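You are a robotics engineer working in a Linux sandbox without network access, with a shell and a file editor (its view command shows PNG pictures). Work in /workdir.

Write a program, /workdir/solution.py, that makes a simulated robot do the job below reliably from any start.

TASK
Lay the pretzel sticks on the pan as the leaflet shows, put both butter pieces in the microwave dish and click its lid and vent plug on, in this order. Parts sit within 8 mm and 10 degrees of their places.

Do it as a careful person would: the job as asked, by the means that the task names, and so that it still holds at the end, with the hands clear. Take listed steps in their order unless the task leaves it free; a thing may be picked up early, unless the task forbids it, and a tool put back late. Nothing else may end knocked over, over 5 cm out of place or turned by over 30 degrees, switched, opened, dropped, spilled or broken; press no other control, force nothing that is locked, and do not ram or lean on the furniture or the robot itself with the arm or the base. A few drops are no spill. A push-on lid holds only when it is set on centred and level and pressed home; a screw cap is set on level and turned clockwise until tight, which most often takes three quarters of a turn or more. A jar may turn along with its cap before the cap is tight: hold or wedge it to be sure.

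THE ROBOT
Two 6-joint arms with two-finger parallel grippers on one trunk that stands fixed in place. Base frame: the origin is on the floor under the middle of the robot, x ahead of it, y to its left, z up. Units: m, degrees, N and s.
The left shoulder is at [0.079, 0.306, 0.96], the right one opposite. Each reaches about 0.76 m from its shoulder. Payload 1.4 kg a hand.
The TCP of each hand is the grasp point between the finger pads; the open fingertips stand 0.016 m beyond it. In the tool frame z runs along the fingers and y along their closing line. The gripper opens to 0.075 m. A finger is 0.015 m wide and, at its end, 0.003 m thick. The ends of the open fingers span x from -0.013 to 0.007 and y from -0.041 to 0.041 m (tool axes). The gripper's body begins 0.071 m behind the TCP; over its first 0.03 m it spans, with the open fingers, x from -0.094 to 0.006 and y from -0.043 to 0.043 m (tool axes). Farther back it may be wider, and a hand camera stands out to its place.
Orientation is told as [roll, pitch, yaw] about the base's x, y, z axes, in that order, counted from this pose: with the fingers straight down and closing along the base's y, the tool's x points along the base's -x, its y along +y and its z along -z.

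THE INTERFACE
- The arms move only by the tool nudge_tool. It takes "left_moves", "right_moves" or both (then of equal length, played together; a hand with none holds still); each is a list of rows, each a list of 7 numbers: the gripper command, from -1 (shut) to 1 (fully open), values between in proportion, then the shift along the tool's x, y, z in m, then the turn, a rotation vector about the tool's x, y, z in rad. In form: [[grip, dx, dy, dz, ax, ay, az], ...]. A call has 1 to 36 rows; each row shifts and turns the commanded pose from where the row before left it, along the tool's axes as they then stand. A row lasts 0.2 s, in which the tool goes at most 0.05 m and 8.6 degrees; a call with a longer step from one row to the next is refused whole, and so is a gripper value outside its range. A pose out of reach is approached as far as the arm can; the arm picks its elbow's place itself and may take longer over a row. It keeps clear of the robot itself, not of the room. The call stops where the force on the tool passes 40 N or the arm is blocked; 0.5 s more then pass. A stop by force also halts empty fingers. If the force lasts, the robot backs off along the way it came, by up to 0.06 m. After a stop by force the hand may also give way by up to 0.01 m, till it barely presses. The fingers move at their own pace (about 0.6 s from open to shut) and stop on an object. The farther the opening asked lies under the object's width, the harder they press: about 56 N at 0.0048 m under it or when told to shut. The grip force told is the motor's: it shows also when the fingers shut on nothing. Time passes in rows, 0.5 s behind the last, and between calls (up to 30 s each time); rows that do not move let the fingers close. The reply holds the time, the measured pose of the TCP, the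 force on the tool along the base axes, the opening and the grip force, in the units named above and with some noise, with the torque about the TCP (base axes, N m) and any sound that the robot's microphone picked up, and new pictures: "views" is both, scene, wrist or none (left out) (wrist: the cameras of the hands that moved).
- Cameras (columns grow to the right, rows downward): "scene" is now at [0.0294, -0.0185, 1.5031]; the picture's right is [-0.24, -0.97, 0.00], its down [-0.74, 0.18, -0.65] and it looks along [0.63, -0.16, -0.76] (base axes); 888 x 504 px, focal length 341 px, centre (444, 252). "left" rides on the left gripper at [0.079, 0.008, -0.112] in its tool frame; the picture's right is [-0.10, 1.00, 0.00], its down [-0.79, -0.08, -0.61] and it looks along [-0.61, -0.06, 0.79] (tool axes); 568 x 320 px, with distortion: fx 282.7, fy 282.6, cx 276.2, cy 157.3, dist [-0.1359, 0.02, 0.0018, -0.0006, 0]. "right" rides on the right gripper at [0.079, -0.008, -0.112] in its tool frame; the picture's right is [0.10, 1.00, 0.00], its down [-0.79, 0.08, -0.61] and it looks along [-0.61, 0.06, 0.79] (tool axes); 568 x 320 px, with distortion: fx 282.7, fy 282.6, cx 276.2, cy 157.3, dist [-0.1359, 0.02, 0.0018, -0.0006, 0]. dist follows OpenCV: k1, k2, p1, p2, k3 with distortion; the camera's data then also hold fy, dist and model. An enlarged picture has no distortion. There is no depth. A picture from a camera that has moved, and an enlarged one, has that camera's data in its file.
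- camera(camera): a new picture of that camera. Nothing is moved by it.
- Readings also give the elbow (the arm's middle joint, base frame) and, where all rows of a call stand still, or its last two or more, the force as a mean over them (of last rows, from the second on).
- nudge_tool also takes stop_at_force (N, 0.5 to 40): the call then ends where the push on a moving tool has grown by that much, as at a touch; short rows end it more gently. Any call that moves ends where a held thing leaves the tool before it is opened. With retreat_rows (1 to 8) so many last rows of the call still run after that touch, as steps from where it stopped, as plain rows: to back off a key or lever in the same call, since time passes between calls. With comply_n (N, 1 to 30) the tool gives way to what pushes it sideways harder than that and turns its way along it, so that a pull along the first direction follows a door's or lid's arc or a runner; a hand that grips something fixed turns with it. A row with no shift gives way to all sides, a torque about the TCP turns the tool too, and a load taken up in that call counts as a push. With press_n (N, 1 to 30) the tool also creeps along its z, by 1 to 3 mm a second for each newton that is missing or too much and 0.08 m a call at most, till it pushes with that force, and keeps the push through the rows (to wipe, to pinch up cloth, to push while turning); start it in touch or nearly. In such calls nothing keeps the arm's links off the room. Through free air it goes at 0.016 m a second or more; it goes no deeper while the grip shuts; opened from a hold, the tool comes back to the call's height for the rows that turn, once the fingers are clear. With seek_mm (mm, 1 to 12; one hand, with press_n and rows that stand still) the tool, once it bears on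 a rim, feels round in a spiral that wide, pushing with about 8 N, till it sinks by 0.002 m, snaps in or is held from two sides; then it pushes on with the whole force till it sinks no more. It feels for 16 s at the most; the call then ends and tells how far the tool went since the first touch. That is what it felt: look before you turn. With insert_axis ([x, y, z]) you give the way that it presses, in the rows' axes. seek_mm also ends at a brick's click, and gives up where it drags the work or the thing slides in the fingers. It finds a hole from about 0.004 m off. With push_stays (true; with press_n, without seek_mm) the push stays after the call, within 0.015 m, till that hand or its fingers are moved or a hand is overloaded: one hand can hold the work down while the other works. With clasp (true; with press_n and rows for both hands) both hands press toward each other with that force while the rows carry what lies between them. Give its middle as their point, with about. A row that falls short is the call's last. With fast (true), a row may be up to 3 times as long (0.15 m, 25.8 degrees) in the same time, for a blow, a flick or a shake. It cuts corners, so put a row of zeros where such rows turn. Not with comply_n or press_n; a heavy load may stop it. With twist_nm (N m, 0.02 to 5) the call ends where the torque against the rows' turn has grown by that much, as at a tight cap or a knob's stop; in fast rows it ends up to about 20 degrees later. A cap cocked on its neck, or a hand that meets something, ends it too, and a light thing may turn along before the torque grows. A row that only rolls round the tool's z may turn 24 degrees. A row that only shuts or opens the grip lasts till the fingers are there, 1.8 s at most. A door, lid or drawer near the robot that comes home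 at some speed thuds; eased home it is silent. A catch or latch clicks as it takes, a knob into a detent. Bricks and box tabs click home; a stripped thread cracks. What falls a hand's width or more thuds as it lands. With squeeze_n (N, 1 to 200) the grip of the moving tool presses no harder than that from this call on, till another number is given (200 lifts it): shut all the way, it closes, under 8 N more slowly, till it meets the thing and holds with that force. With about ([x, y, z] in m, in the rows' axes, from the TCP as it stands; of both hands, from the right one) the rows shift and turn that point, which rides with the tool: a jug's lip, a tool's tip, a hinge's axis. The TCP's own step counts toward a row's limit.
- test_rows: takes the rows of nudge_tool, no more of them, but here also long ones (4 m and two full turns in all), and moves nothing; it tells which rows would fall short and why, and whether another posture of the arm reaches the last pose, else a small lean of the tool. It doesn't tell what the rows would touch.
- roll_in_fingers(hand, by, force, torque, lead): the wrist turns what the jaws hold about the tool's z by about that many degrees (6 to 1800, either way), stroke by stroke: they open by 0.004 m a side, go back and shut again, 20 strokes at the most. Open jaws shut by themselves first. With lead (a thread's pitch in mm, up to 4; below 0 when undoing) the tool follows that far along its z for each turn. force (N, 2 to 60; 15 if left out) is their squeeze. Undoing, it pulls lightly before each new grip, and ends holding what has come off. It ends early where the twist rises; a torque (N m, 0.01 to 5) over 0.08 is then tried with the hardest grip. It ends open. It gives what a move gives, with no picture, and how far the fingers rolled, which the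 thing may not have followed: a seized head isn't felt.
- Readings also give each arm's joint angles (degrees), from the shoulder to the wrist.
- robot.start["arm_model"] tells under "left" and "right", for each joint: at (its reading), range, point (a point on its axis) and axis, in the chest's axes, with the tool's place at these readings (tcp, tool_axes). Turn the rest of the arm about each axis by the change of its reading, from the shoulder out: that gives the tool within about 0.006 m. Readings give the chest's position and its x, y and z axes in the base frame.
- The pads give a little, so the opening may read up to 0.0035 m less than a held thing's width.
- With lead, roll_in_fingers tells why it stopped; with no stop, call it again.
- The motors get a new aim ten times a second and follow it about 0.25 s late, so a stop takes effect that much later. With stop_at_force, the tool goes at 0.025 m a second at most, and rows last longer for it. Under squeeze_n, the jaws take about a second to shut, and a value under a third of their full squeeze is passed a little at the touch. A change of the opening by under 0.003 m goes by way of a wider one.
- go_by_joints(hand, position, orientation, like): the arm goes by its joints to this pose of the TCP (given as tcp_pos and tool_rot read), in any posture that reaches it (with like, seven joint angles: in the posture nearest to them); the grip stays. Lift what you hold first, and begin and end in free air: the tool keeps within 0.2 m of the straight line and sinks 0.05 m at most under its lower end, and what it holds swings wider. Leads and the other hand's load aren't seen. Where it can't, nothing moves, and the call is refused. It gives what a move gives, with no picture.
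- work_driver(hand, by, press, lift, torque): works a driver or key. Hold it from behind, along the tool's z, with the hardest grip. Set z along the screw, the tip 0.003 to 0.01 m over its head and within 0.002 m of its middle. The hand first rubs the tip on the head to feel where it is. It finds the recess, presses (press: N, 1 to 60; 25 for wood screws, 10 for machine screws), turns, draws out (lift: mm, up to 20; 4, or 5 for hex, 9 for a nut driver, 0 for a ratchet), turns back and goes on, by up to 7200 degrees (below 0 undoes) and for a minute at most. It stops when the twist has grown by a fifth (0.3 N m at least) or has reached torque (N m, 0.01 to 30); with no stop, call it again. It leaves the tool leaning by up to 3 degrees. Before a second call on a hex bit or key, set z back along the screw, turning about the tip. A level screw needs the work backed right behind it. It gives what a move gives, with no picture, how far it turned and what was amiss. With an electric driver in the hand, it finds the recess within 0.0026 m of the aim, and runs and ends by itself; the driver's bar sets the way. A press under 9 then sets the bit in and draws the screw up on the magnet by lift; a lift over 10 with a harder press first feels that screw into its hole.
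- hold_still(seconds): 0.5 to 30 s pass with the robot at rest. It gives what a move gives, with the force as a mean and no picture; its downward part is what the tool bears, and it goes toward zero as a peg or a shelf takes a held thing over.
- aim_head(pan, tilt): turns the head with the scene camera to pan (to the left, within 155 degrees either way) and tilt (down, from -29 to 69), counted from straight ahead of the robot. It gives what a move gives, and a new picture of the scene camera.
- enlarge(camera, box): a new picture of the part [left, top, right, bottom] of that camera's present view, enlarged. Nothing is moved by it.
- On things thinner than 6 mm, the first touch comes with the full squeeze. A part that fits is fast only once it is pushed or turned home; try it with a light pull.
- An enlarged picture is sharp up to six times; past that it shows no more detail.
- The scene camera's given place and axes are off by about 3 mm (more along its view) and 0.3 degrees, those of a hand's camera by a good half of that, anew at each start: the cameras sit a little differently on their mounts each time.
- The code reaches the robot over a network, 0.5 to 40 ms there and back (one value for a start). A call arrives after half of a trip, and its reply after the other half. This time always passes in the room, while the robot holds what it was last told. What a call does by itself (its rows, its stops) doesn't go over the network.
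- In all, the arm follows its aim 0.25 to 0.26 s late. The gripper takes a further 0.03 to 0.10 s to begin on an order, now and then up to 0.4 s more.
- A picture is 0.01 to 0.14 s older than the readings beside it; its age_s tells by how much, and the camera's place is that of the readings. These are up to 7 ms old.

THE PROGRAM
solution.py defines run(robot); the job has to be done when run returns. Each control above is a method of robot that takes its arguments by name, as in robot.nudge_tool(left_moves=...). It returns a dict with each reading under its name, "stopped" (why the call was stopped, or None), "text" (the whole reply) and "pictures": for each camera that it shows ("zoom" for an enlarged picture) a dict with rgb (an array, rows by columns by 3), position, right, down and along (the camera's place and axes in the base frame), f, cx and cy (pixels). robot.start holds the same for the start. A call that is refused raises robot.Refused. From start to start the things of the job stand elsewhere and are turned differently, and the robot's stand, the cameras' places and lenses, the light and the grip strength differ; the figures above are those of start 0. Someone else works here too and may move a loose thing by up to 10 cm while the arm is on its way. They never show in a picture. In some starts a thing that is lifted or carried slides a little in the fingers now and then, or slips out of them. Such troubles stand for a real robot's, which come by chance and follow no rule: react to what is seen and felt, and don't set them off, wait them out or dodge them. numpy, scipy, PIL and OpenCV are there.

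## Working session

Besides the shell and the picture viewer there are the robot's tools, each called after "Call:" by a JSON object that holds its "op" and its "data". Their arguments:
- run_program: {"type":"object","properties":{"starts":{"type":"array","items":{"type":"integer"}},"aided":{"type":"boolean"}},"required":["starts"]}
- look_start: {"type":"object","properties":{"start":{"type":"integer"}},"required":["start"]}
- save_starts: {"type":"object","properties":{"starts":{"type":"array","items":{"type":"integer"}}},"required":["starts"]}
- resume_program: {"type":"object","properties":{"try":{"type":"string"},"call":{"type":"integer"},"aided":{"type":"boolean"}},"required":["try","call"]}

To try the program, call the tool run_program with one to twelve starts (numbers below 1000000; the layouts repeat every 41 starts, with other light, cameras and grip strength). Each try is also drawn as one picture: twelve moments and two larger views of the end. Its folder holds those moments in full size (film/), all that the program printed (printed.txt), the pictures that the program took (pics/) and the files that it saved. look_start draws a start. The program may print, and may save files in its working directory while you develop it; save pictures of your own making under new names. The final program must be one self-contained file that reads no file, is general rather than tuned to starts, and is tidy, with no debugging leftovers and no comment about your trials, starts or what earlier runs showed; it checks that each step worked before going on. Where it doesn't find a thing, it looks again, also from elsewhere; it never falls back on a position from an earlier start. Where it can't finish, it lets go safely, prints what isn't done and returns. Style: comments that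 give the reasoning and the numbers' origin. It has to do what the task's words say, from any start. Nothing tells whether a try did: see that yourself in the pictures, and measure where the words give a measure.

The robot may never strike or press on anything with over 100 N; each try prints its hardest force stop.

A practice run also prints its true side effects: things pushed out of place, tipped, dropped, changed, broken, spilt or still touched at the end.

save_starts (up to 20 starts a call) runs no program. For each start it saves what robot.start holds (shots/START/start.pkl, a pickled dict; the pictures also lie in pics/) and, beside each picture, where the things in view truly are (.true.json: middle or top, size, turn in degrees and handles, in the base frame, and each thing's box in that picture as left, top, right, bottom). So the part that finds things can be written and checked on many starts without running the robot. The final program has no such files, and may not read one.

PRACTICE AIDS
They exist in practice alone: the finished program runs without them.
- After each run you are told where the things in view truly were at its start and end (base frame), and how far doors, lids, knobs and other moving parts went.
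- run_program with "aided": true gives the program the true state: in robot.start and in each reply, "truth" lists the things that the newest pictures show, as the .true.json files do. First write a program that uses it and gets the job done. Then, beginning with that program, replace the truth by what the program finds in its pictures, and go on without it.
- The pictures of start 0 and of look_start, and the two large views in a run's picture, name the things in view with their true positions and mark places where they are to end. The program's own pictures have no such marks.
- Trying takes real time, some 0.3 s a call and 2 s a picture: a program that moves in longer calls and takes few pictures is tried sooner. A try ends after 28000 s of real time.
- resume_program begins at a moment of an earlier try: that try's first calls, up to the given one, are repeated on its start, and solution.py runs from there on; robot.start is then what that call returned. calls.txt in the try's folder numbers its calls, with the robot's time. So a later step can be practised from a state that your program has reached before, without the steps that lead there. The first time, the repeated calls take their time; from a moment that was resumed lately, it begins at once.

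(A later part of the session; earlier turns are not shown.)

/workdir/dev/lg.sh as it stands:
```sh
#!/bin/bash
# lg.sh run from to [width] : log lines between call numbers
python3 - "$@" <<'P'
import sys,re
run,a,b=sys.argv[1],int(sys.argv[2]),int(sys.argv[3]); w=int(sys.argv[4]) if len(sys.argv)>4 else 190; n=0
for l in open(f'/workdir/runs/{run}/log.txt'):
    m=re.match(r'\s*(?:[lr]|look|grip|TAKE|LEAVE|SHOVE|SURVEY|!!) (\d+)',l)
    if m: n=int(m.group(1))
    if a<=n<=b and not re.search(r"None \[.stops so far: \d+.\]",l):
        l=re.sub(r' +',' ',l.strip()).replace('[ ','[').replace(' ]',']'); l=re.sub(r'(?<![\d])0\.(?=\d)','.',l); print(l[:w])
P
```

```bash
cd /workdir && cp -r src dev/src_037; for s in 208 210; do echo == $s; grep -E "^(TAKE|LEAVE|SHOVE|SETBACK|SOUND|END|SURVEY [0-9]+ [0-9]+ .)" runs/037_start$s/log.txt | cut -c1-230 | uniq | tail -24; done
```

```text
== 208
LEAVE 66 salted stick pan (-0.123 0.000 0.015 y90 t0) pivot 2
TAKE 83 salted stick (0.415 0.393 0.751 y-1 t0) left cost 12.6 grasp (-0.006 0.000 0.009 p35 y0 r0) to pan (-0.041 0.000 0.015 y90 t0) t=656
LEAVE 94 salted stick pan (-0.041 0.000 0.015 y90 t0) pivot 1
TAKE 112 salted stick (0.439 -0.163 0.741 y4 t0) right cost 20.1 grasp (-0.005 0.000 0.010 p15 y0 r0) to pan (-0.041 0.000 0.015 y90 t0) t=935
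TAKE 133 salted stick (0.417 0.340 0.751 y-1 t0) left cost 8.4 grasp (-0.005 0.000 0.010 p20 y0 r0) to pan (0.041 0.000 0.015 y90 t0) t=1071
LEAVE 144 salted stick pan (0.041 0.000 0.015 y90 t0) pivot 0
TAKE 161 salted stick (0.415 0.247 0.751 y-0 t0) left cost 8.5 grasp (-0.004 0.000 0.010 p10 y0 r0) to pan (0.123 0.000 0.015 y90 t0) t=1242
LEAVE 173 salted stick pan (0.123 0.000 0.015 y90 t0) pivot -2
TAKE 189 rye stick (0.267 0.245 0.737 y73 t0) right cost 8.6 grasp (-0.006 0.000 0.009 p30 y0 r0) to pan (-0.082 0.000 0.015 y90 t0) t=1440
LEAVE 201 rye stick pan (-0.082 0.000 0.015 y90 t0) pivot -1
TAKE 219 rye stick (0.412 0.200 0.750 y-1 t0) left cost 9.1 grasp (-0.006 0.000 0.009 p30 y0 r0) to pan (0.000 0.000 0.015 y90 t0) t=1608
LEAVE 230 rye stick pan (0.000 0.000 0.015 y90 t0) pivot 1
TAKE 244 rye stick (0.406 0.294 0.750 y1 t0) left cost 7.8 grasp (-0.005 0.000 0.010 p15 y0 r0) to pan (0.082 0.000 0.015 y90 t0) t=1731
LEAVE 256 rye stick pan (0.082 0.000 0.015 y90 t0) pivot -0
TAKE 272 whole butter stick (0.287 -0.456 0.747 y90 t0) right cost 0.8 grasp (-0.005 0.000 0.015 p15 y0 r0) to dish (-0.036 0.000 0.020 y0 t0) t=1859
LEAVE 285 whole butter stick dish (-0.036 0.000 0.020 y0 t0) pivot 0
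TAKE 303 half butter stick (0.287 -0.302 0.747 y152 t2) right cost 0.9 grasp (-0.005 0.000 0.015 p10 y0 r0) to dish (0.066 0.000 0.020 y0 t0) t=1999
LEAVE 313 half butter stick dish (0.066 0.000 0.020 y0 t0) pivot -1
TAKE 337 lid (0.498 -0.408 0.735 y85 t1) right cost 0.1 grasp (-0.000 -0.004 0.019 p15 y90 r0) to dish (0.000 0.000 0.049 y0 t0) t=2110
LEAVE 348 lid dish (0.000 0.000 0.049 y0 t0) pivot -0
SETBACK the dish is not where it was expected
SETBACK the right arm can't get over its goal
LEAVE 382 lid None (0.508 -0.426 0.735 y90 t0) pivot 0
END calls 393 t=2285 cpu 358
== 210
TAKE 228 rye stick (0.343 0.338 0.736 y102 t0) left cost 8.7 grasp (-0.005 0.000 0.010 p15 y0 r0) to pan (0.082 0.000 0.015 y90 t0) t=1786
LEAVE 238 rye stick pan (0.082 0.000 0.015 y90 t0) pivot 1
TAKE 252 whole butter stick (0.335 -0.390 0.746 y101 t0) right cost 0.8 grasp (-0.005 0.000 0.015 p15 y0 r0) to dish (-0.036 0.000 0.020 y0 t0) t=1886
LEAVE 262 whole butter stick dish (-0.036 0.000 0.020 y0 t0) pivot -0
TAKE 280 half butter stick (0.310 -0.242 0.744 y124 t10) right cost 0.9 grasp (-0.005 0.000 0.015 p15 y0 r0) to dish (0.066 0.000 0.020 y0 t0) t=1982
LEAVE 289 half butter stick dish (0.066 0.000 0.020 y0 t0) pivot 1
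TAKE 315 lid (0.552 -0.363 0.735 y87 t1) right cost 0.1 grasp (-0.000 -0.004 0.019 p15 y90 r0) to dish (0.000 0.000 0.049 y0 t0) t=2091
LEAVE 329 lid dish (0.000 0.000 0.049 y0 t0) pivot 0
SETBACK the dish is not where it was expected
SURVEY 338 15 dish (0.432 -0.355 0.725 y-89 t0) s0.21
LEAVE 338 lid dish (0.000 0.000 0.049 y0 t0) pivot 0
SETBACK the lid is on but hasn't clicked
SURVEY 378 15 dish (0.335 -0.332 0.725 y-92 t0) s0.11
TAKE 378 lid (0.432 -0.352 0.779 y-91 t2) right cost 1.3 grasp (-0.000 -0.006 0.019 p30 y90 r0) to dish (0.000 0.000 0.049 y0 t0) t=2227
LEAVE 388 lid dish (0.000 0.000 0.049 y0 t0) pivot 0
SETBACK the dish is not where it was expected
SURVEY 397 15 dish (0.403 -0.356 0.725 y-90 t0) s0.14
LEAVE 397 lid dish (0.000 0.000 0.049 y0 t0) pivot 0
SETBACK the dish is not where it was expected
SURVEY 406 15 dish (0.335 -0.332 0.725 y-91 t0) s0.07; butter board (0.441 -0.368 0.725 y83 t0) s0.13; whole butter stick (0.430 -0.318 0.747 y90 t4) s0.48; half butter stick (0.432 -0.421 0.747 y90 t2) s0.29
SETBACK no way is found to put a whole butter stick in its place
SURVEY 410 15 butter board (0.448 -0.367 0.725 y91 t0) s0.14
SETBACK no way is found to put a whole butter stick in its place
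END calls 437 t=2574 cpu 539
```

```bash
cd /workdir && for s in 206 209; do echo == $s; grep -E "^(TAKE|LEAVE|SHOVE|SETBACK|SOUND|END|SURVEY [0-9]+ [0-9]+ .)" runs/037_start$s/log.txt | sed 's/ grasp.*//;s/pan (.*half butter//;s/ stick//g;s/0\././g' | cut -c1-420 | uniq | head -34; done; sed -n 89,227p src/50_survey.py
```

```text
== 206
SURVEY 8 15  (.403 -.234 .747 y91 t0) s.47; salted (.384 .234 .736 y99 t0) s.46; salted (.595 .514 .737 y173 t0) s.20; salted (.540 .341 .751 y177 t0) s.15; salted (.548 .435 .751 y175 t0) s.15; rye (.395 .428 .737 y83 t0) s.21; rye (.539 .292 .751 y175 t0) s.18; rye (.532 .198 .751 y176 t0) s.16; vent plug (.337 -.410 .742 y0 t0) s.46
TAKE 36 salted (.383 .235 .736 y100 t0) right cost 13.2
LEAVE 48 salted pan (-.123 .000 .015 y90 t0) pivot 1
TAKE 65 salted (.548 .436 .751 y175 t0) left cost 9.1
LEAVE 77 salted pan (-.041 .000 .015 y90 t0) pivot 3
SURVEY 96 15 dough board (.536 .331 .725 y85 t0) s.26
TAKE 96 salted (.541 .341 .751 y176 t0) left cost 8.2
LEAVE 107 salted pan (.041 .000 .015 y90 t0) pivot -1
SURVEY 125 15 dough board (.536 .329 .725 y85 t0) s.29
TAKE 125 salted (.595 .513 .737 y173 t0) left cost 2.7
SETBACK the salted is not where it was expected
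SURVEY 135 15 dough board (.535 .331 .725 y84 t0) s.28; salted (.595 .513 .737 y173 t0) s.10
TAKE 135 salted (.595 .513 .737 y173 t0) left cost 24.1
SETBACK the salted is not where it was expected
SURVEY 145 15  (.404 -.233 .747 y91 t0) s.46; salted (.539 -.299 .736 y90 t0) s.07; rye (.395 .429 .737 y83 t0) s.23; rye (.539 .293 .751 y175 t0) s.17; rye (.533 .199 .751 y176 t0) s.16; vent plug (.338 -.410 .742 y0 t0) s.46
TAKE 173 salted (.539 -.299 .736 y90 t0) right cost 17.7
SETBACK the salted is not where it was expected
SURVEY 182 15 salted (.446 .248 .750 y87 t1) s.08
TAKE 182 salted (.446 .248 .750 y87 t1) left cost 8.0
SETBACK the salted is not where it was expected
SURVEY 192 15 salted (.594 .516 .737 y173 t0) s.07
TAKE 192 salted (.594 .516 .737 y173 t0) left cost 24.6
SETBACK the salted is not where it was expected
SURVEY 202 15  (.404 -.234 .747 y91 t0) s.46; salted (.446 .248 .751 y87 t1) s.04; rye (.395 .429 .737 y83 t0) s.22; rye (.539 .293 .751 y175 t0) s.17; rye (.534 .198 .751 y176 t0) s.15; vent plug (.338 -.410 .742 y0 t0) s.46
TAKE 230 salted (.445 .249 .751 y88 t1) left cost 8.0
SETBACK the fingers missed the salted
SURVEY 248 15 salted (.540 -.299 .736 y90 t0) s.04
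TAKE 248 salted (.540 -.299 .736 y90 t0) right cost 11.2
SETBACK the salted is not where it was expected
SURVEY 258 15 salted (.595 .517 .737 y173 t0) s.04
TAKE 258 salted (.595 .517 .737 y173 t0) left cost 25.9
SETBACK the salted is not where it was expected
SETBACK no salted is to be seen
SURVEY 283 15 salted (.595 .517 .737 y173 t0) s.19
== 209
SURVEY 8 15  (.249 -.281 .747 y41 t9) s.16; salted (.427 .166 .750 y175 t0) s.06; salted (.496 .293 .750 y85 t0) s.06; salted (.253 .129 .737 y98 t0) s.06; salted (.280 .310 .736 y87 t0) s.05; rye (.429 .305 .751 y28 t1) s.14; rye (.421 .128 .736 y176 t0) s.05; rye (.207 .342 .736 y90 t0) s.04; vent plug (.379 .405 .756 y0 t0) s.11
TAKE 36 salted (.251 .129 .736 y98 t0) right cost 1.3
SETBACK the salted is not where it was expected
SURVEY 46 15 salted (.422 .306 .750 y31 t0) s.04; vent plug (.241 .188 .741 y1 t0) s.13
TAKE 46 salted (.279 .310 .736 y87 t0) left cost 1.3
SETBACK the salted is not where it was expected
SURVEY 56 15 salted (.442 .451 .750 y175 t0) s.04
TAKE 56 salted (.442 .451 .750 y175 t0) left cost 1.4
LEAVE 68 salted pan (-.123 .000 .015 y90 t0) pivot 2
TAKE 87 salted (.494 .293 .750 y85 t0) left cost 8.2
SETBACK the fingers missed the salted
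SURVEY 104 15 salted (.449 .450 .751 y175 t0) s.05
TAKE 104 salted (.449 .450 .751 y175 t0) left cost 8.0
SOUND salted (.448 .450 .751 y175 t0) -> (.455 .461 .735 y175 t3)
SETBACK from near, the grip planned for the salted looks poor
TAKE 111 salted (.425 .166 .750 y175 t0) left cost 9.1
SETBACK the salted is not where it was expected
SURVEY 121 15 salted (.429 .305 .751 y28 t0) s.05
TAKE 121 salted (.422 .306 .750 y31 t0) left cost 28.4
SETBACK the salted is not where it was expected
SURVEY 131 15 salted (.425 .165 .751 y175 t0) s.05
TAKE 131 salted (.429 .305 .751 y28 t0) left cost 8.2
SETBACK the salted is not where it was expected
SURVEY 141 15 salted (.279 .309 .736 y87 t0) s.04
TAKE 141 salted (.279 .309 .736 y87 t0) left cost 7.9
SETBACK the salted is not where it was expected
SURVEY 151 15 salted (.338 .214 .751 y83 t0) s.03
TAKE 151 salted (.338 .214 .751 y83 t0) left cost 7.8
SOUND salted (.338 .214 .751 y83 t0) -> (.343 .221 .735 y85 t2)
SETBACK from near, the grip planned for the salted looks poor
SURVEY 160 15 vent plug (.377 .404 .756 y0 t0) s.10
TAKE 160 salted (.425 .165 .751 y175 t0) left cost 11.1
LEAVE 172 salted pan (-.041 .000 .015 y90 t0) pivot 1
SURVEY 186 15 vent plug (.241 .186 .742 y1 t0) s.12
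    def view_of(self, point):
        return self.views[int(point[1] < self.corner[1] - TABLE_WIDTH / 2)]

    def cells(self, points):
        """Where points show on the chart, as (column, row)."""
        return (self.views[0].slide(points, TABLE) - self.points[0, 0])[:, 1::-1] / self.step

    def surface(self, kind):
        """How much each cell looks like the kind's surface, 0 to 1."""
        own = self.like(kind.colour, kind.tint)
        if kind in (Plug, ButterBoard, SaltedStick):
            own *= np.clip(self.light / 0.3, 0, 1)      # brighter than the wood, unlike the pan
        if kind is RyeStick:
            own *= 1.5 * self.specks                    # its colour is nearly the wood's
        if kind in (ButterBoard, Dish):
            own = np.maximum(own, 0.7 * self.like(Butter.colour, Butter.tint))
        if kind is Plug:                                # even on white, it stands out from its shadow
            disc = cv2.getStructuringElement(cv2.MORPH_ELLIPSE, (15, 15))
            own *= np.minimum(cv2.morphologyEx(blur(self.light, 0.7), cv2.MORPH_TOPHAT, disc) / 0.12, 1)
        return own if issubclass(kind, Part) else own * self.bare

    def leads(self, kind, surface):
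        """Likely places of the kind's top face, by its surface and outline: (score, point on the table, yaw)."""
        half_x, half_y, radius, height = kind.face
        above = self.views[0].eye[2] - TABLE
        step = self.step * (above - kind.foot - height) / above
        size = [fft.next_fast_len(n + int(half_x / step)) for n in surface.shape]
        reach = int(math.hypot(half_x, half_y) / step) + 4
        ticks = np.arange(-reach, reach + 1) * step
        plane = level_grid(ticks, ticks)
        spectra = fft.fft2(self.edges, size), fft.fft2(surface * self.open, size)
        # Parts lie any way round; the pan, dish and boards stand roughly along the table.
        turns = (0, math.pi) if issubclass(kind, Part) else (60 * DEG, 120 * DEG)
        yaws, scores = np.arange(*turns, 0.008 / half_x) if half_x > radius else [0.0], []
        for yaw in yaws:
            distance = Box(flat(0, 0, 0, yaw), (half_x - radius, half_y - radius, 9), radius).distance(plane)
            slopes = np.gradient(distance / step)
            ring, inside = np.exp(-0.5 * (distance / 0.002) ** 2), distance < -0.002
            kernels = ring * (slopes[0] - 1j * slopes[1]) ** 2 / ring.sum(), inside / inside.sum()
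            outline, filled = (fft.ifft2(spectrum * fft.fft2(np.complex64(kernel), size)).real
                               for spectrum, kernel in zip(spectra, kernels))
            scores.append(np.roll(outline * filled, (-reach, -reach), (0, 1))[:surface.shape[0], :surface.shape[1]])
        best, which = np.max(scores, 0), np.argmax(scores, 0)
        peaks = np.argwhere(best == cv2.dilate(best, np.ones((9, 9))))
        peaks = sorted(map(tuple, peaks), key=lambda peak: -best[peak])[:3 + 2 * kind.count]
        return [(best[peak], self.points[peak], yaws[which[peak]]) for peak in peaks if best[peak] > best.max() / 4]

    def lay(self, kind, point, height, yaw, supports):
        """The resting pose in which the point at that height over the thing's origin shows at `point`."""
        view = self.view_of(point)
        if not issubclass(kind, Part):
            return flat(*view.slide(point, TABLE + kind.foot + height)[:2], TABLE + kind.foot, yaw)
        # Most likely it lies on the table, a board or the floor of the pan or dish ...
        floors, z = [box for box in supports if min(box.half[:2]) > 0.015 and box.top < TABLE + 0.015], TABLE
        for _ in range(3):
            pose = resting(kind, *view.slide(point, z + height)[:2], yaw, floors)
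            z = pose[2, 3]
        core = apply(pose, sole(kind.face[0] - 0.005, kind.face[1] - 0.005, -kind.foot / 2))
        if np.all(ground_under(core, supports) < core[:, 2]):
            return pose
        # ... but if something is in its way there, it lies on that: go down the line of sight.
        z = TABLE + 0.1
        while True:
            pose = resting(kind, *view.slide(point, z + height)[:2], yaw, supports)
            if pose[2, 3] > z - 0.0005:
                return pose
            z = max(pose[2, 3], z - 0.008)

    def claim(self, thing):
        """Keep later finds from making use of what this thing explains."""
        view = self.view_of(thing.centre)
        cells = self.cells(apply(thing.place, thing.edges(apply(inv(thing.place), view.eye))[:, :3]))
        hull, line = cv2.convexHull(np.int32(np.round(cells))), np.zeros(self.open.shape, np.uint8)
        cv2.fillConvexPoly(self.open if isinstance(thing, Part) else self.bare, hull, 0)
        if isinstance(thing, ButterBoard):              # its white corners would pass for the plug
            self.edges[cv2.polylines(line, [hull], True, 1, 3) > 0] = 0

    def share(self, thing, surface):
        """How much of the thing's top looks like it and isn't claimed by another."""
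        half_x, half_y, _, height = thing.face
        top = Box(flat(*thing.centre + height * UP, yaw_of(thing.pose)), (half_x - 0.005, half_y - 0.006, 0)).grid(half_y / 3)
        return np.nan_to_num(View.sample(surface * self.open, self.cells(top)[None])).mean()

    def find(self, kind, count, supports, lost=()):
        """Up to so many things of a kind, best first: (score, thing)."""
        surface, guesses, found = self.surface(kind), [], []
        for score, point, yaw in self.leads(kind, surface):
            thing, view = kind(self.lay(kind, point, kind.face[3], yaw, supports)), self.view_of(point)
            for _ in range(2):
                fit = Fit(view, thing, thing.pose, np.diag(spread((3, 3, 0), (0, 0, 3)) ** 2))
                thing.pose = self.lay(kind, fit.pose[:3, 3], 0, yaw_of(fit.pose), supports)
            if kind is Dish:
                thing.pose = max((thing.pose, thing.pose @ flat(0, 0, 0, math.pi)), key=self.divider_shows)
            # If a hand has looked for it here in vain, it is either clutter or hard to make out.
            doubts = sum(isinstance(old, kind) and old.covers(thing, view) for old in lost)
            thing.least_quality *= 0.75 ** doubts
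            guesses.append((math.sqrt(score) * (fit.quality - thing.chance + Thing.chance) * 0.6 ** doubts, thing))
        while guesses and len(found) < count:
            scores = [score * self.share(thing, surface) for score, thing in guesses]
            if max(scores) < FAINT:
                break
            found.append((max(scores), guesses.pop(np.argmax(scores))[1]))
            self.claim(found[-1][1])
        return found

    def divider_shows(self, pose):
        """How much brighter than its surroundings the place of the dish's white divider is."""
        before, on, after = (View.sample(self.light, self.cells(apply(pose, sole(0, 0.01, 0.008) + (DIVIDER + x, 0, 0)))[None]).mean()
                             for x in (-0.008, 0, 0.008))
        return on - max(before, after)


def merge(known, finds, view):
    """The things of one kind, from those known before and the new finds.

    One that hasn't moved keeps its finer estimate.  One that isn't found is taken to be hidden
    where it was, unless a clear find elsewhere accounts for it.
    """
    left, kept, new = list(known), [], []
    for score, find in finds:
        same = [old for old in left if old.shows_as(find, view)][:1]
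        left = [old for old in left if old not in same]
        kept += same
        new += [] if same else [(score, find)]
    hidden = [(SURE if isinstance(old.carrier, Dish) else CLEAR, old) for old in left]
    return kept + [thing for _, thing in sorted(new + hidden, key=lambda entry: -entry[0])]


def supports_among(things, world):
    return [world.fixed[REST]] + [box for thing in things if not isinstance(thing, (Stick, Butter)) for box in thing.boxes()]


def admit(world, thing, view):
    """Start estimating a new find.  Its height and tilt are sure, unless it lies at the edge of something."""
    supports = [box for other in world.things if other is not thing for box in other.boxes()]
    around = apply(thing.pose, sole(thing.face[0], thing.face[1] - 0.005, 0))
    unsure = isinstance(thing, Part) and np.ptp(ground_under(around, supports)) > 0
    world.enter(thing, spread((8, 8, 2), (3, 3, 5)) if unsure else spread((8, 8, 0.3), (0.2, 0.2, 5)))
    world.observe(view, thing, 0.1)
```

```bash
cd /workdir && python3 - <<'E'
import cv2,glob,numpy as np
def g(s,n): return cv2.resize(cv2.imread(n if s is None else f'runs/037_start{s}/{n}'),(640,360))
import os
def vs(s,a,b): return [f for f in sorted(os.listdir(f'runs/037_start{s}')) if f[0]=='v' and a<=int(f[1:4])<=b]
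z=sorted(glob.glob('runs/037_start209/pics/*_zoom.png'))
L=[g(None,z[0]),g(209,vs(209,36,44)[0]),g(206,vs(206,125,133)[0]),g(208,vs(208,348,356)[0]),g(210,vs(210,329,336)[0]),g(210,vs(210,338,378)[2])]
print(vs(209,36,44),vs(206,125,133),vs(208,348,356),vs(210,329,378))
cv2.imwrite('/tmp/m.png',np.vstack([np.hstack(L[i:i+2]) for i in (0,2,4)]))
E
dev/lg.sh 037_start209 37 41 190; dev/lg.sh 037_start206 126 130 190; dev/lg.sh 037_start208 345 356 190 | uniq; echo; dev/lg.sh 037_start210 330 374 170 | grep -v "^r 3[456].*n[12] " | head -40
```

```text
['v038.jpg', 'v040.jpg'] ['v127.jpg', 'v129.jpg'] ['v348.jpg', 'v350.jpg', 'v352.jpg'] ['v329.jpg', 'v331.jpg', 'v333.jpg', 'v340.jpg', 'v343.jpg', 'v353.jpg', 'v362.jpg', 'v374.jpg']
r 37 n31 (.258 .085 .793 p10 y96 r8) miss [3.5 .4 2.9 .4 -.6 -.5] F [-.1 -.2 1.3] gap 75.0
SETBACK the salted stick is not where it was expected
look 41 d [-.2 -.2 -.3 -.1 0. 0.] | xSS 37/.11/6.8, xSS 21/.06/5.7, xRS 45/.13/5.2, xSS 76/.20/4.1, xSS 32/.13/6.8, xSS 20/.05/3.5, xRS 45/.13/4.2, xSS 76/.21/4.0
l 126 n18 (.549 .514 .795 p33 y4 r-19) miss [-3.1 2.9 1.4 .4 .3 .5] F [-.9 -1.3 .8] gap 74.8
SETBACK the salted stick is not where it was expected
look 130 d [.1 -.3 -.2 -0. 0. -0.] | xDB 47/.20/3.8, xRS 45/.41/2.2, xSS 76/.03/5.0, xDB 47/.27/4.0, xRS 45/.38/2.3, xSS 76/.04/5.1
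r 345 n3 (.494 -.408 .754 p14 y-5 r-0) miss [-.3 .2 -.1 -.2 .1 0.] F [-.5 .2 1.] gap 50.2
grip 346 (.0, 2) {'squeeze_n': 40} gap 31.1 36.2
r 347 n3 (.494 -.407 .780 p14 y-5 r-0) miss [-2.1 .4 -4.1 0. .2 0.] F [0. .6 -2.6] gap 31.1
look 348 d [-.2 -.1 -.3 -0. 0. -0.] | Pan 41/.95/.7, Lid 141/.81/.2 | held [3.8 -0. 5. 19. 5.3 87.7]
LEAVE 348 lid dish (.000 .000 .049 y0 t0) pivot -0
r 349 n13 (.340 -.405 .838 p14 y6 r-1) miss [.4 1.2 -.7 -.3 -0. .2] F [2.7 .6 -1.6] gap 31.1
SETBACK the dish is not where it was expected
look 353 d [-.1 .1 -.1 0. 0. -0.] | Pan 32/.74/.6, xDish 37/.06/.1, ~BB 25/.96/6.8, Lid 140/.77/.1, Pan 33/.72/.5, xDish 37/.05/.0, BB 26/.95/.7, Lid 140/.78/.1 | held [-.1 0. 0. 0. 0. 0.]
SETBACK the right arm can't get over its goal

r 330 n10 (.395 -.359 .838 p14 y7 r-0) miss [-.9 -.1 -.1 -.2 .3 .2] F [1.9 -.6 -1.1] gap 31.0
SETBACK the dish is not where it was expected
look 334 d [-.3 0. .2 .1 -0. -0.] | Pan 49/.94/1.0, xDish 37/.13/.7, ~BB 39/.94/6.5, Lid 140/.78/.2, Pan 55/.94/.3, xDish 37/.12/.5, BB 39/.94/.7, Lid 140/.78/.1 | held [
r 336 n8 (.513 -.340 .782 p14 y0 r0) miss [-2.9 -2.5 -2.6 -.2 .7 -.1] F [-3.3 1.4 -.3] gap 31.4
SURVEY 338 15 dish (.432 -.355 .725 y-89 t0) s.21
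LEAVE 338 lid dish (.000 .000 .049 y0 t0) pivot 0
r 339 n11 (.385 -.356 .838 p14 y1 r0) miss [.4 1.6 .6 -.2 .1 .2] F [2.9 -.1 -.8] gap 31.0
look 340 d [.1 .1 -0. .1 -0. 0.] | Pan 44/.94/.6, Dish 37/.86/.9, BB 51/.92/.9, ~Lid 140/.48/1.7 | held [-.2 0. 1.8 0. .7 .1]
berth c1.9 lean 0 lift .0 swing -0
r 341 n9 (.423 -.355 .839 p15 y1 r0) miss [-.1 -1.7 1. -.1 -.3 -.1] F [-3.7 .2 .1] gap 31.0
r 342 n4 (.423 -.355 .811 p15 y1 r0) miss [-0. -.1 -.7 .2 0. -.1] F [-.4 -.5 .3] gap 31.0
look 343 d [-0. -.1 0. -0. 0. 0.] | Pan 38/.90/.3, Dish 81/.92/.3, Lid 140/.49/.1 | held [-.3 0. 1.8 0. .7 .1]
berth c1.8 lean 0 lift .0 swing -0
r 348 n5 (.423 -.355 .795 p15 y1 r0) miss [2.8 -1. 6.1 -.3 -.5 .1] F [-.5 2.1 5.5] gap 31.0 {'push': np.float64(.0)}
look 353 d [-.3 -.1 -.2 -0. .1 -0.] | Pan 44/.92/.8, Dish 78/.92/.1, Lid 140/.51/.3 | held [-.3 0. 1.9 .1 .8 .2]
berth c1.7 lean 0 lift .0 swing 0
r 357 n4 (.423 -.358 .795 p15 y1 r0) miss [1.1 -.4 5.8 -.1 -.6 -.1] F [-2.9 .9 5.] gap 31.0 {'push': np.float64(.0)}
look 362 d [-.2 -.3 -.1 -0. 0. -.1] | Pan 70/.84/.7, Dish 84/.93/.2, Lid 141/.52/.2 | held [-.2 0. 1.9 .1 1.2 .3]
berth c1.8 lean 0 lift .0 swing -0
r 364 n4 (.423 -.353 .795 p15 y1 r0) miss [1.1 0. 4.7 -.1 -.3 .2] F [-.7 -.8 4.4] gap 31.0 {'push': np.float64(.0)}
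r 370 n1 (.423 -.353 .795 p15 y1 r0) miss [-5.9 .9 -6.1 .3 .9 .1] F [-2.8 -.6 29.2] gap 31.0 {'push': np.float64(38.38853378543965)}
r 371 n1 (.423 -.353 .795 p15 y1 r0) miss [2.2 -.1 4. .1 -.8 0.] F [-2.2 .1 -.9] gap 31.0 {'push': 0}
grip 372 (.037,) {} gap 37.1 .1
r 373 n5 (.425 -.353 .839 p16 y1 r-0) miss [.2 .4 .9 .1 -.1 0.] F [0. -.3 -.7] gap 37.1
look 374 d [.1 .6 -.2 .1 0. .1] | Pan 89/.94/1.2, Lid 144/.86/5.5
SETBACK the lid is on but hasn't clicked
```

View /tmp/m.png

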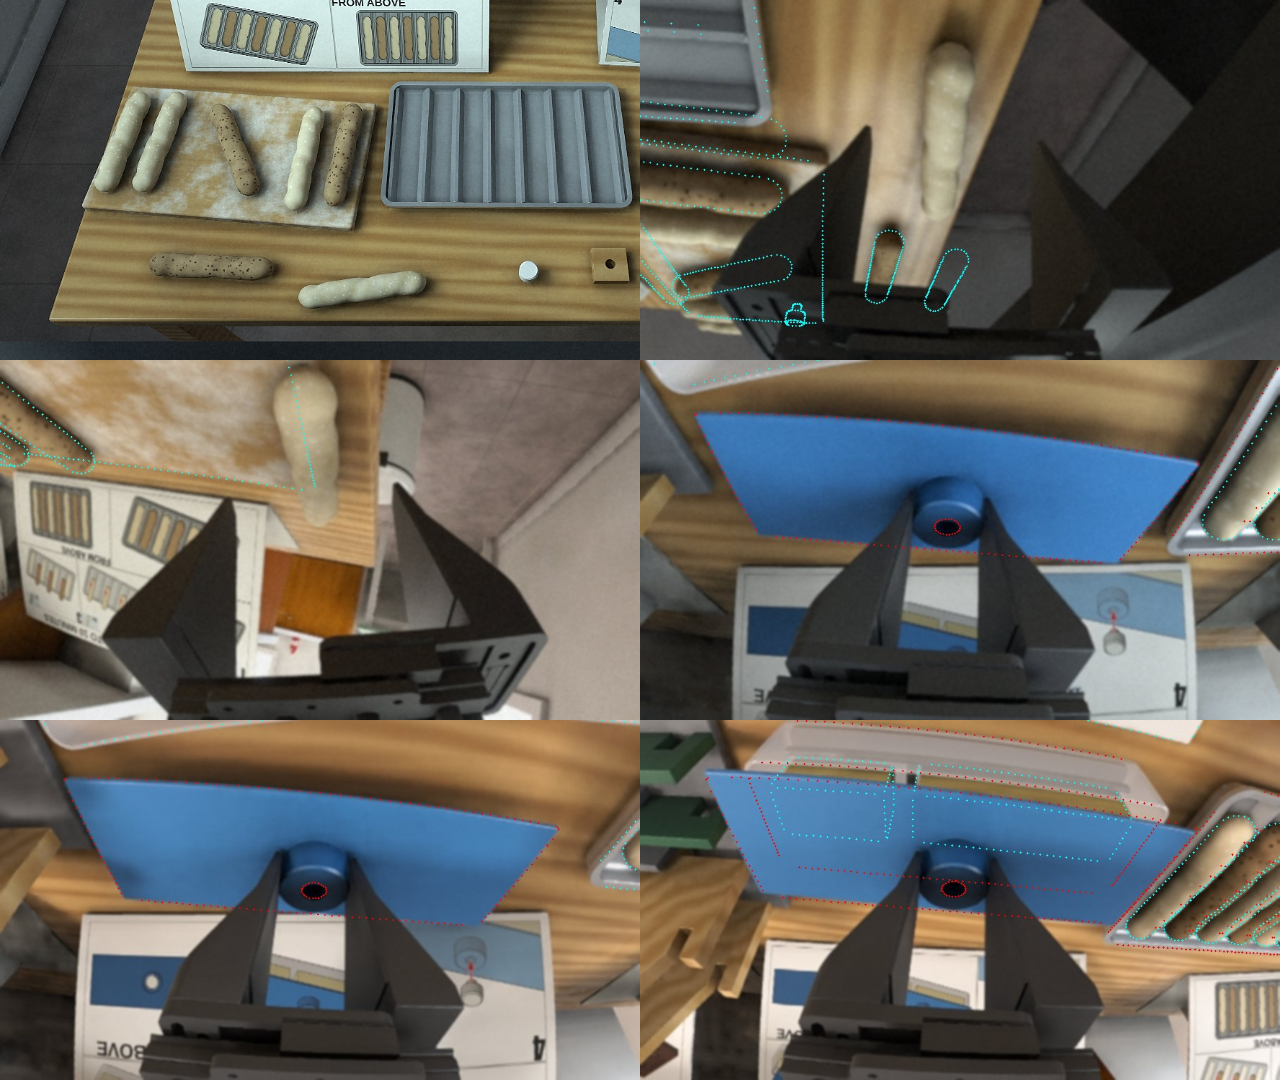

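```bash
cd /workdir && grep -n "^class World" src/30_estimate.py; sed -n '/^class World/,/^class Head/p' src/30_estimate.py; sed -n '/def viewpoint/,/def berth/p' src/60_plan.py | head -30;  sed -n '/def way/,/^$/p' src/60_plan.py
```

```text
176:class World:
class World:
    """The things on the table, and a Kalman filter over their poses and the robot's errors."""

    def __init__(self):
        # What to look for, in this order: each find may rest on those before it.
        self.kinds = [Pan, DoughBoard, Dish, ButterBoard, Lid, WholeButter, HalfButter, SaltedStick, RyeStick, Plug]
        self.things, self.fixed, self.corner, self.dish_heading = [], [], None, np.zeros(3)
        self.lost = []          # things that turned out not to be where they were thought to be
        self.mishaps = []       # poses of the tool at which a grip or a shove came to nothing
        self.snapped = False    # whether the lid or plug in work has been heard to click home, and not to pop out
        self.slots, self.covariance = {}, np.zeros((0, 0))

    def forget(self, owner):
        if owner in self.slots:
            gone = self.slots.pop(owner)
            self.covariance = np.delete(np.delete(self.covariance, gone, 0), gone, 1)
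            self.slots = {key: slot - len(gone) * (slot[0] > gone[0]) for key, slot in self.slots.items()}

    def reset(self):
        """Forget where things are, but not which parts have been put in their places or are in doubt."""
        for thing in self.things:
            self.forget(thing)
        self.things = [thing for thing in self.things if thing.carrier]
        self.lost = [thing for thing in self.lost if isinstance(thing, Part)]

    def lose(self, thing):
        self.forget(thing)
        self.things.remove(thing)
        self.lost.append(thing)

    def clicked(self):
        """The part that has been heard to click home, or None."""
        parts = self.all(Lid if Lid in self.kinds else Plug)
        return parts[0] if parts and self.snapped else None

    def fasten(self, part):
        """The lid or the plug has clicked home, so it is no longer a thing of its own."""
        merged = (Dish, Butter, Lid) if isinstance(part, Lid) else Plug
        self.kinds, self.snapped = [kind for kind in self.kinds if not issubclass(kind, merged)], False
        for thing in self.all(merged):
            self.lose(thing)
        if isinstance(part, Lid):
            self.kinds.insert(0, ClosedDish)
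            self.things.append(ClosedDish(flat(*part.centre[:2], TABLE + ClosedDish.foot, yaw_of(part.pose))))
            self.enter(self.things[-1], spread((3, 3, 0.3), (0.2, 0.2, 2)))
        else:
            self.one(ClosedDish).solids = ClosedDish.solids + [solid.at(Plug.spots[0]) for solid in Plug.solids]

    def enter(self, owner, deviations):
        """Start estimating the owner's errors afresh."""
        self.forget(owner)
        slot = self.slots[owner] = len(self.covariance) + np.arange(len(deviations))
        self.covariance = np.pad(self.covariance, (0, len(deviations)))
        self.covariance[slot, slot] = np.square(deviations)

    def loosen(self, thing, deviations):
        """Allow for the thing having shifted by so much."""
        slot = self.slots[thing]
        self.covariance[slot, slot] += np.square(deviations)

    def fade(self, slot, keep, deviations):
        """Let errors that hold only near one posture decay towards their general spread."""
        self.covariance[slot] *= keep
        self.covariance[:, slot] *= keep
        self.covariance[slot, slot] += (1 - keep ** 2) * np.square(deviations)

    def all(self, kind):
        return [thing for thing in self.things if isinstance(thing, kind)]

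    def one(self, kind):
        if not self.all(kind):
            raise Setback(f"the {kind.name} is not to be seen")
        return self.all(kind)[0]

    def screens(self, thing):
        """What may hide parts of the thing."""
        return [box for other in self.all((Part, Dish, ClosedDish))
                if other is not thing and norm(other.centre - thing.centre) < 0.35 for box in other.boxes()]

    def observe(self, view, thing, least_quality=None, needed=True):
        """Fit the thing in the view and, if it is there, learn from it."""
        view.refresh()
        place = thing.place
        # How each estimated error shifts the thing relative to the camera.
        effect = np.zeros((6, len(self.covariance)))
        effect[:, self.slots[thing]] = np.eye(6) if thing.holder is None else axes_of(thing.holder.pose)
        if thing.holder is not None:
            effect[:, self.slots[thing.holder]] += thing.holder.effect_on_tool(place[:3, 3])
        effect[:, self.slots[view.camera]] -= view.camera.effect_on_view(view, place[:3, 3])
        across, deep, angle = np.hypot(thing.roughness, view.camera.roughness)
        ray = unit(place[:3, 3] - view.eye)
        noise = np.diag(spread(across, (angle, angle, angle / 3)) ** 2)
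        noise[:3, :3] += np.outer(ray, ray) * (deep * MM) ** 2
        prior = effect @ self.covariance @ effect.T + noise
        # The thing may have been nudged, or have slid in the fingers; the fit tells whether it has.
        slack = NUDGED if thing.holder is None else SLID * isinstance(thing, Part)
        shift = effect[:, self.slots[thing]] * slack
        wider = prior + shift @ shift.T
        fit = Fit(view, thing, place, wider, self.screens(thing))
        # Any bright line near by passes for the rim of the clear dish, so it is not lightly taken to have shifted.
        if isinstance(thing, Dish):
            unmoved = Fit(view, thing, place, prior, self.screens(thing))
            if not needed or unmoved.quality >= fit.quality:
                fit, wider = unmoved, prior
        if fit.seen < 20 or fit.quality < (least_quality or thing.least_quality) or fit.surprise > 5:
            return
        view.shown.append(thing)
        if fit.evidence(wider) > fit.evidence(prior) + 2:
            self.loosen(thing, slack)
            prior = wider
        shared = self.covariance @ effect.T
        gain = shared @ inv(np.eye(6) + fit.information @ prior)
        self.covariance -= gain @ fit.information @ shared.T
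        self.covariance = (self.covariance + self.covariance.T) / 2
        change = gain @ fit.pull
        for owner, slot in self.slots.items():
            if isinstance(owner, Thing):
                owner.pose = twisted(owner.pose, change[slot])
            else:
                owner.correct(change[slot])
        view.refresh()

    def other_poses(self, part, head):
        """Where else the part may be.

        A held one may have swung.  Of a lying one, the head camera can't tell whether it is up on
        something or on the table behind that, and of the plug hardly which way up it is.
        """
        if part.holder:
            return [part.holder.pose @ part.swung(angle) for angle in part.swings if angle]
        supports = [self.fixed[REST]] + [box for other in self.things if other is not part for box in other.boxes()]
        if isinstance(part, Plug):
            sight = head.wide.slide(part.centre, TABLE + np.arange(0.005, 0.08, 0.005)[:, None])
            return [pose for ground in {TABLE, *ground_under(sight, supports)} for pose in part.stances(head.wide, ground)]
        poses = [flat(*head.wide.slide(part.centre, TABLE + part.foot + height), yaw_of(part.pose))
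                 for height in np.arange(0, 0.055, 0.007)]
        return [pose for pose in poses
                if pose[2, 3] - part.foot < ground_under(apply(pose, part.sole), supports).max() + 0.004]

    def reconsider(self, view, part, head):
        """Move the estimate to one of those other poses if it fits the view clearly better."""
        view.refresh()
        rivals = [other for other in self.all(type(part)) if other is not part]
        prior = np.diag(spread((3, 3, 2), (2, 2, 15) if isinstance(part, Plug) else (4, 4, 3)) ** 2)
        if part.holder:
            slack = axes_of(part.holder.pose) * np.hypot(SLID / 2, spread(0.7, 1))
            prior = slack @ slack.T
        fits = [Fit(view, part, start, prior, self.screens(part)) for start in [part.place] + self.other_poses(part, head)]
        best = max((fit for fit in fits if fit is fits[0] or all(rival.off(fit.pose)[0] > 0.02 for rival in rivals)),
                   key=lambda fit: 1.25 * fit.merit + 4 if fit is fits[0] else fit.merit)
        if best is not fits[0] and best.quality > part.least_quality + 0.08 and best.surprise < 4:
            part.pose = inv(part.holder.pose) @ best.pose if part.holder else best.pose
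            self.enter(part, np.hypot(SLID / 2, spread(0.7, 1)) if part.holder else spread(3, 3))


class Head:
    def viewpoint(self, arm, goal, least=0.0):
        """A pose clear of everything, over the goal and drawn back so that the camera sees all of the part."""
        back, least = unit(goal[:3, 0] * (1, 1, 0)), max(0.045, least)
        inward = unit((arm.seat[:3, 3] - goal[:3, 3]) * (1, 1, 0))
        distances = (0, 0.015) if isinstance(arm.held, (Stick, Butter, Plug)) else (0.04, 0.02, 0)
        shifts = [distance * back for distance in distances] + [0.04 * inward]
        low = self.hover(arm, goal)
        heights = least + np.array([0, 0.015, 0.03, low - 0.045])       # the last is for under the shelf
        poses, hover = [frame(height * UP + shift) @ goal for height in heights for shift in shifts], raised(goal, low)
        pose = max(poses, key=lambda pose: min(self.clearance(arm, pose), self.clearance(arm, between(pose, hover, 0.5)) + 0.006, 0.014))
        if self.clearance(arm, pose) < 0:
            raise Setback(f"the {arm.name} arm can't get over its goal")
        return pose

    def way(self, arm, goal):
        """A way to the goal, no higher than the obstacles ask: the corner poses up, across and down.

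        Up and down, it may draw in towards the shoulder, for reach or to get out from under the shelf.
        Across, it goes straight, or bends to keep within a range of distances from the shoulder.
        """
        def within(pose, near, far):
            offset = (pose[:3, 3] - arm.seat[:3, 3]) * (1, 1, 0)
            return frame(unit(offset) * np.clip(norm(offset), near, far) - offset) @ pose

        def climb(pose):
            rise, distance = max(0, TABLE + height - pose[2, 3]), norm(pose[:2, 3] - arm.seat[:2, 3])
            distance -= duck * (rise > 0)
            return [pose, within(pose, 0, distance), within(raised(pose, rise), 0, distance - slant * rise)]

        best, limit = None, math.inf
    def way(self, arm, goal):
        """A way to the goal, no higher than the obstacles ask: the corner poses up, across and down.
```

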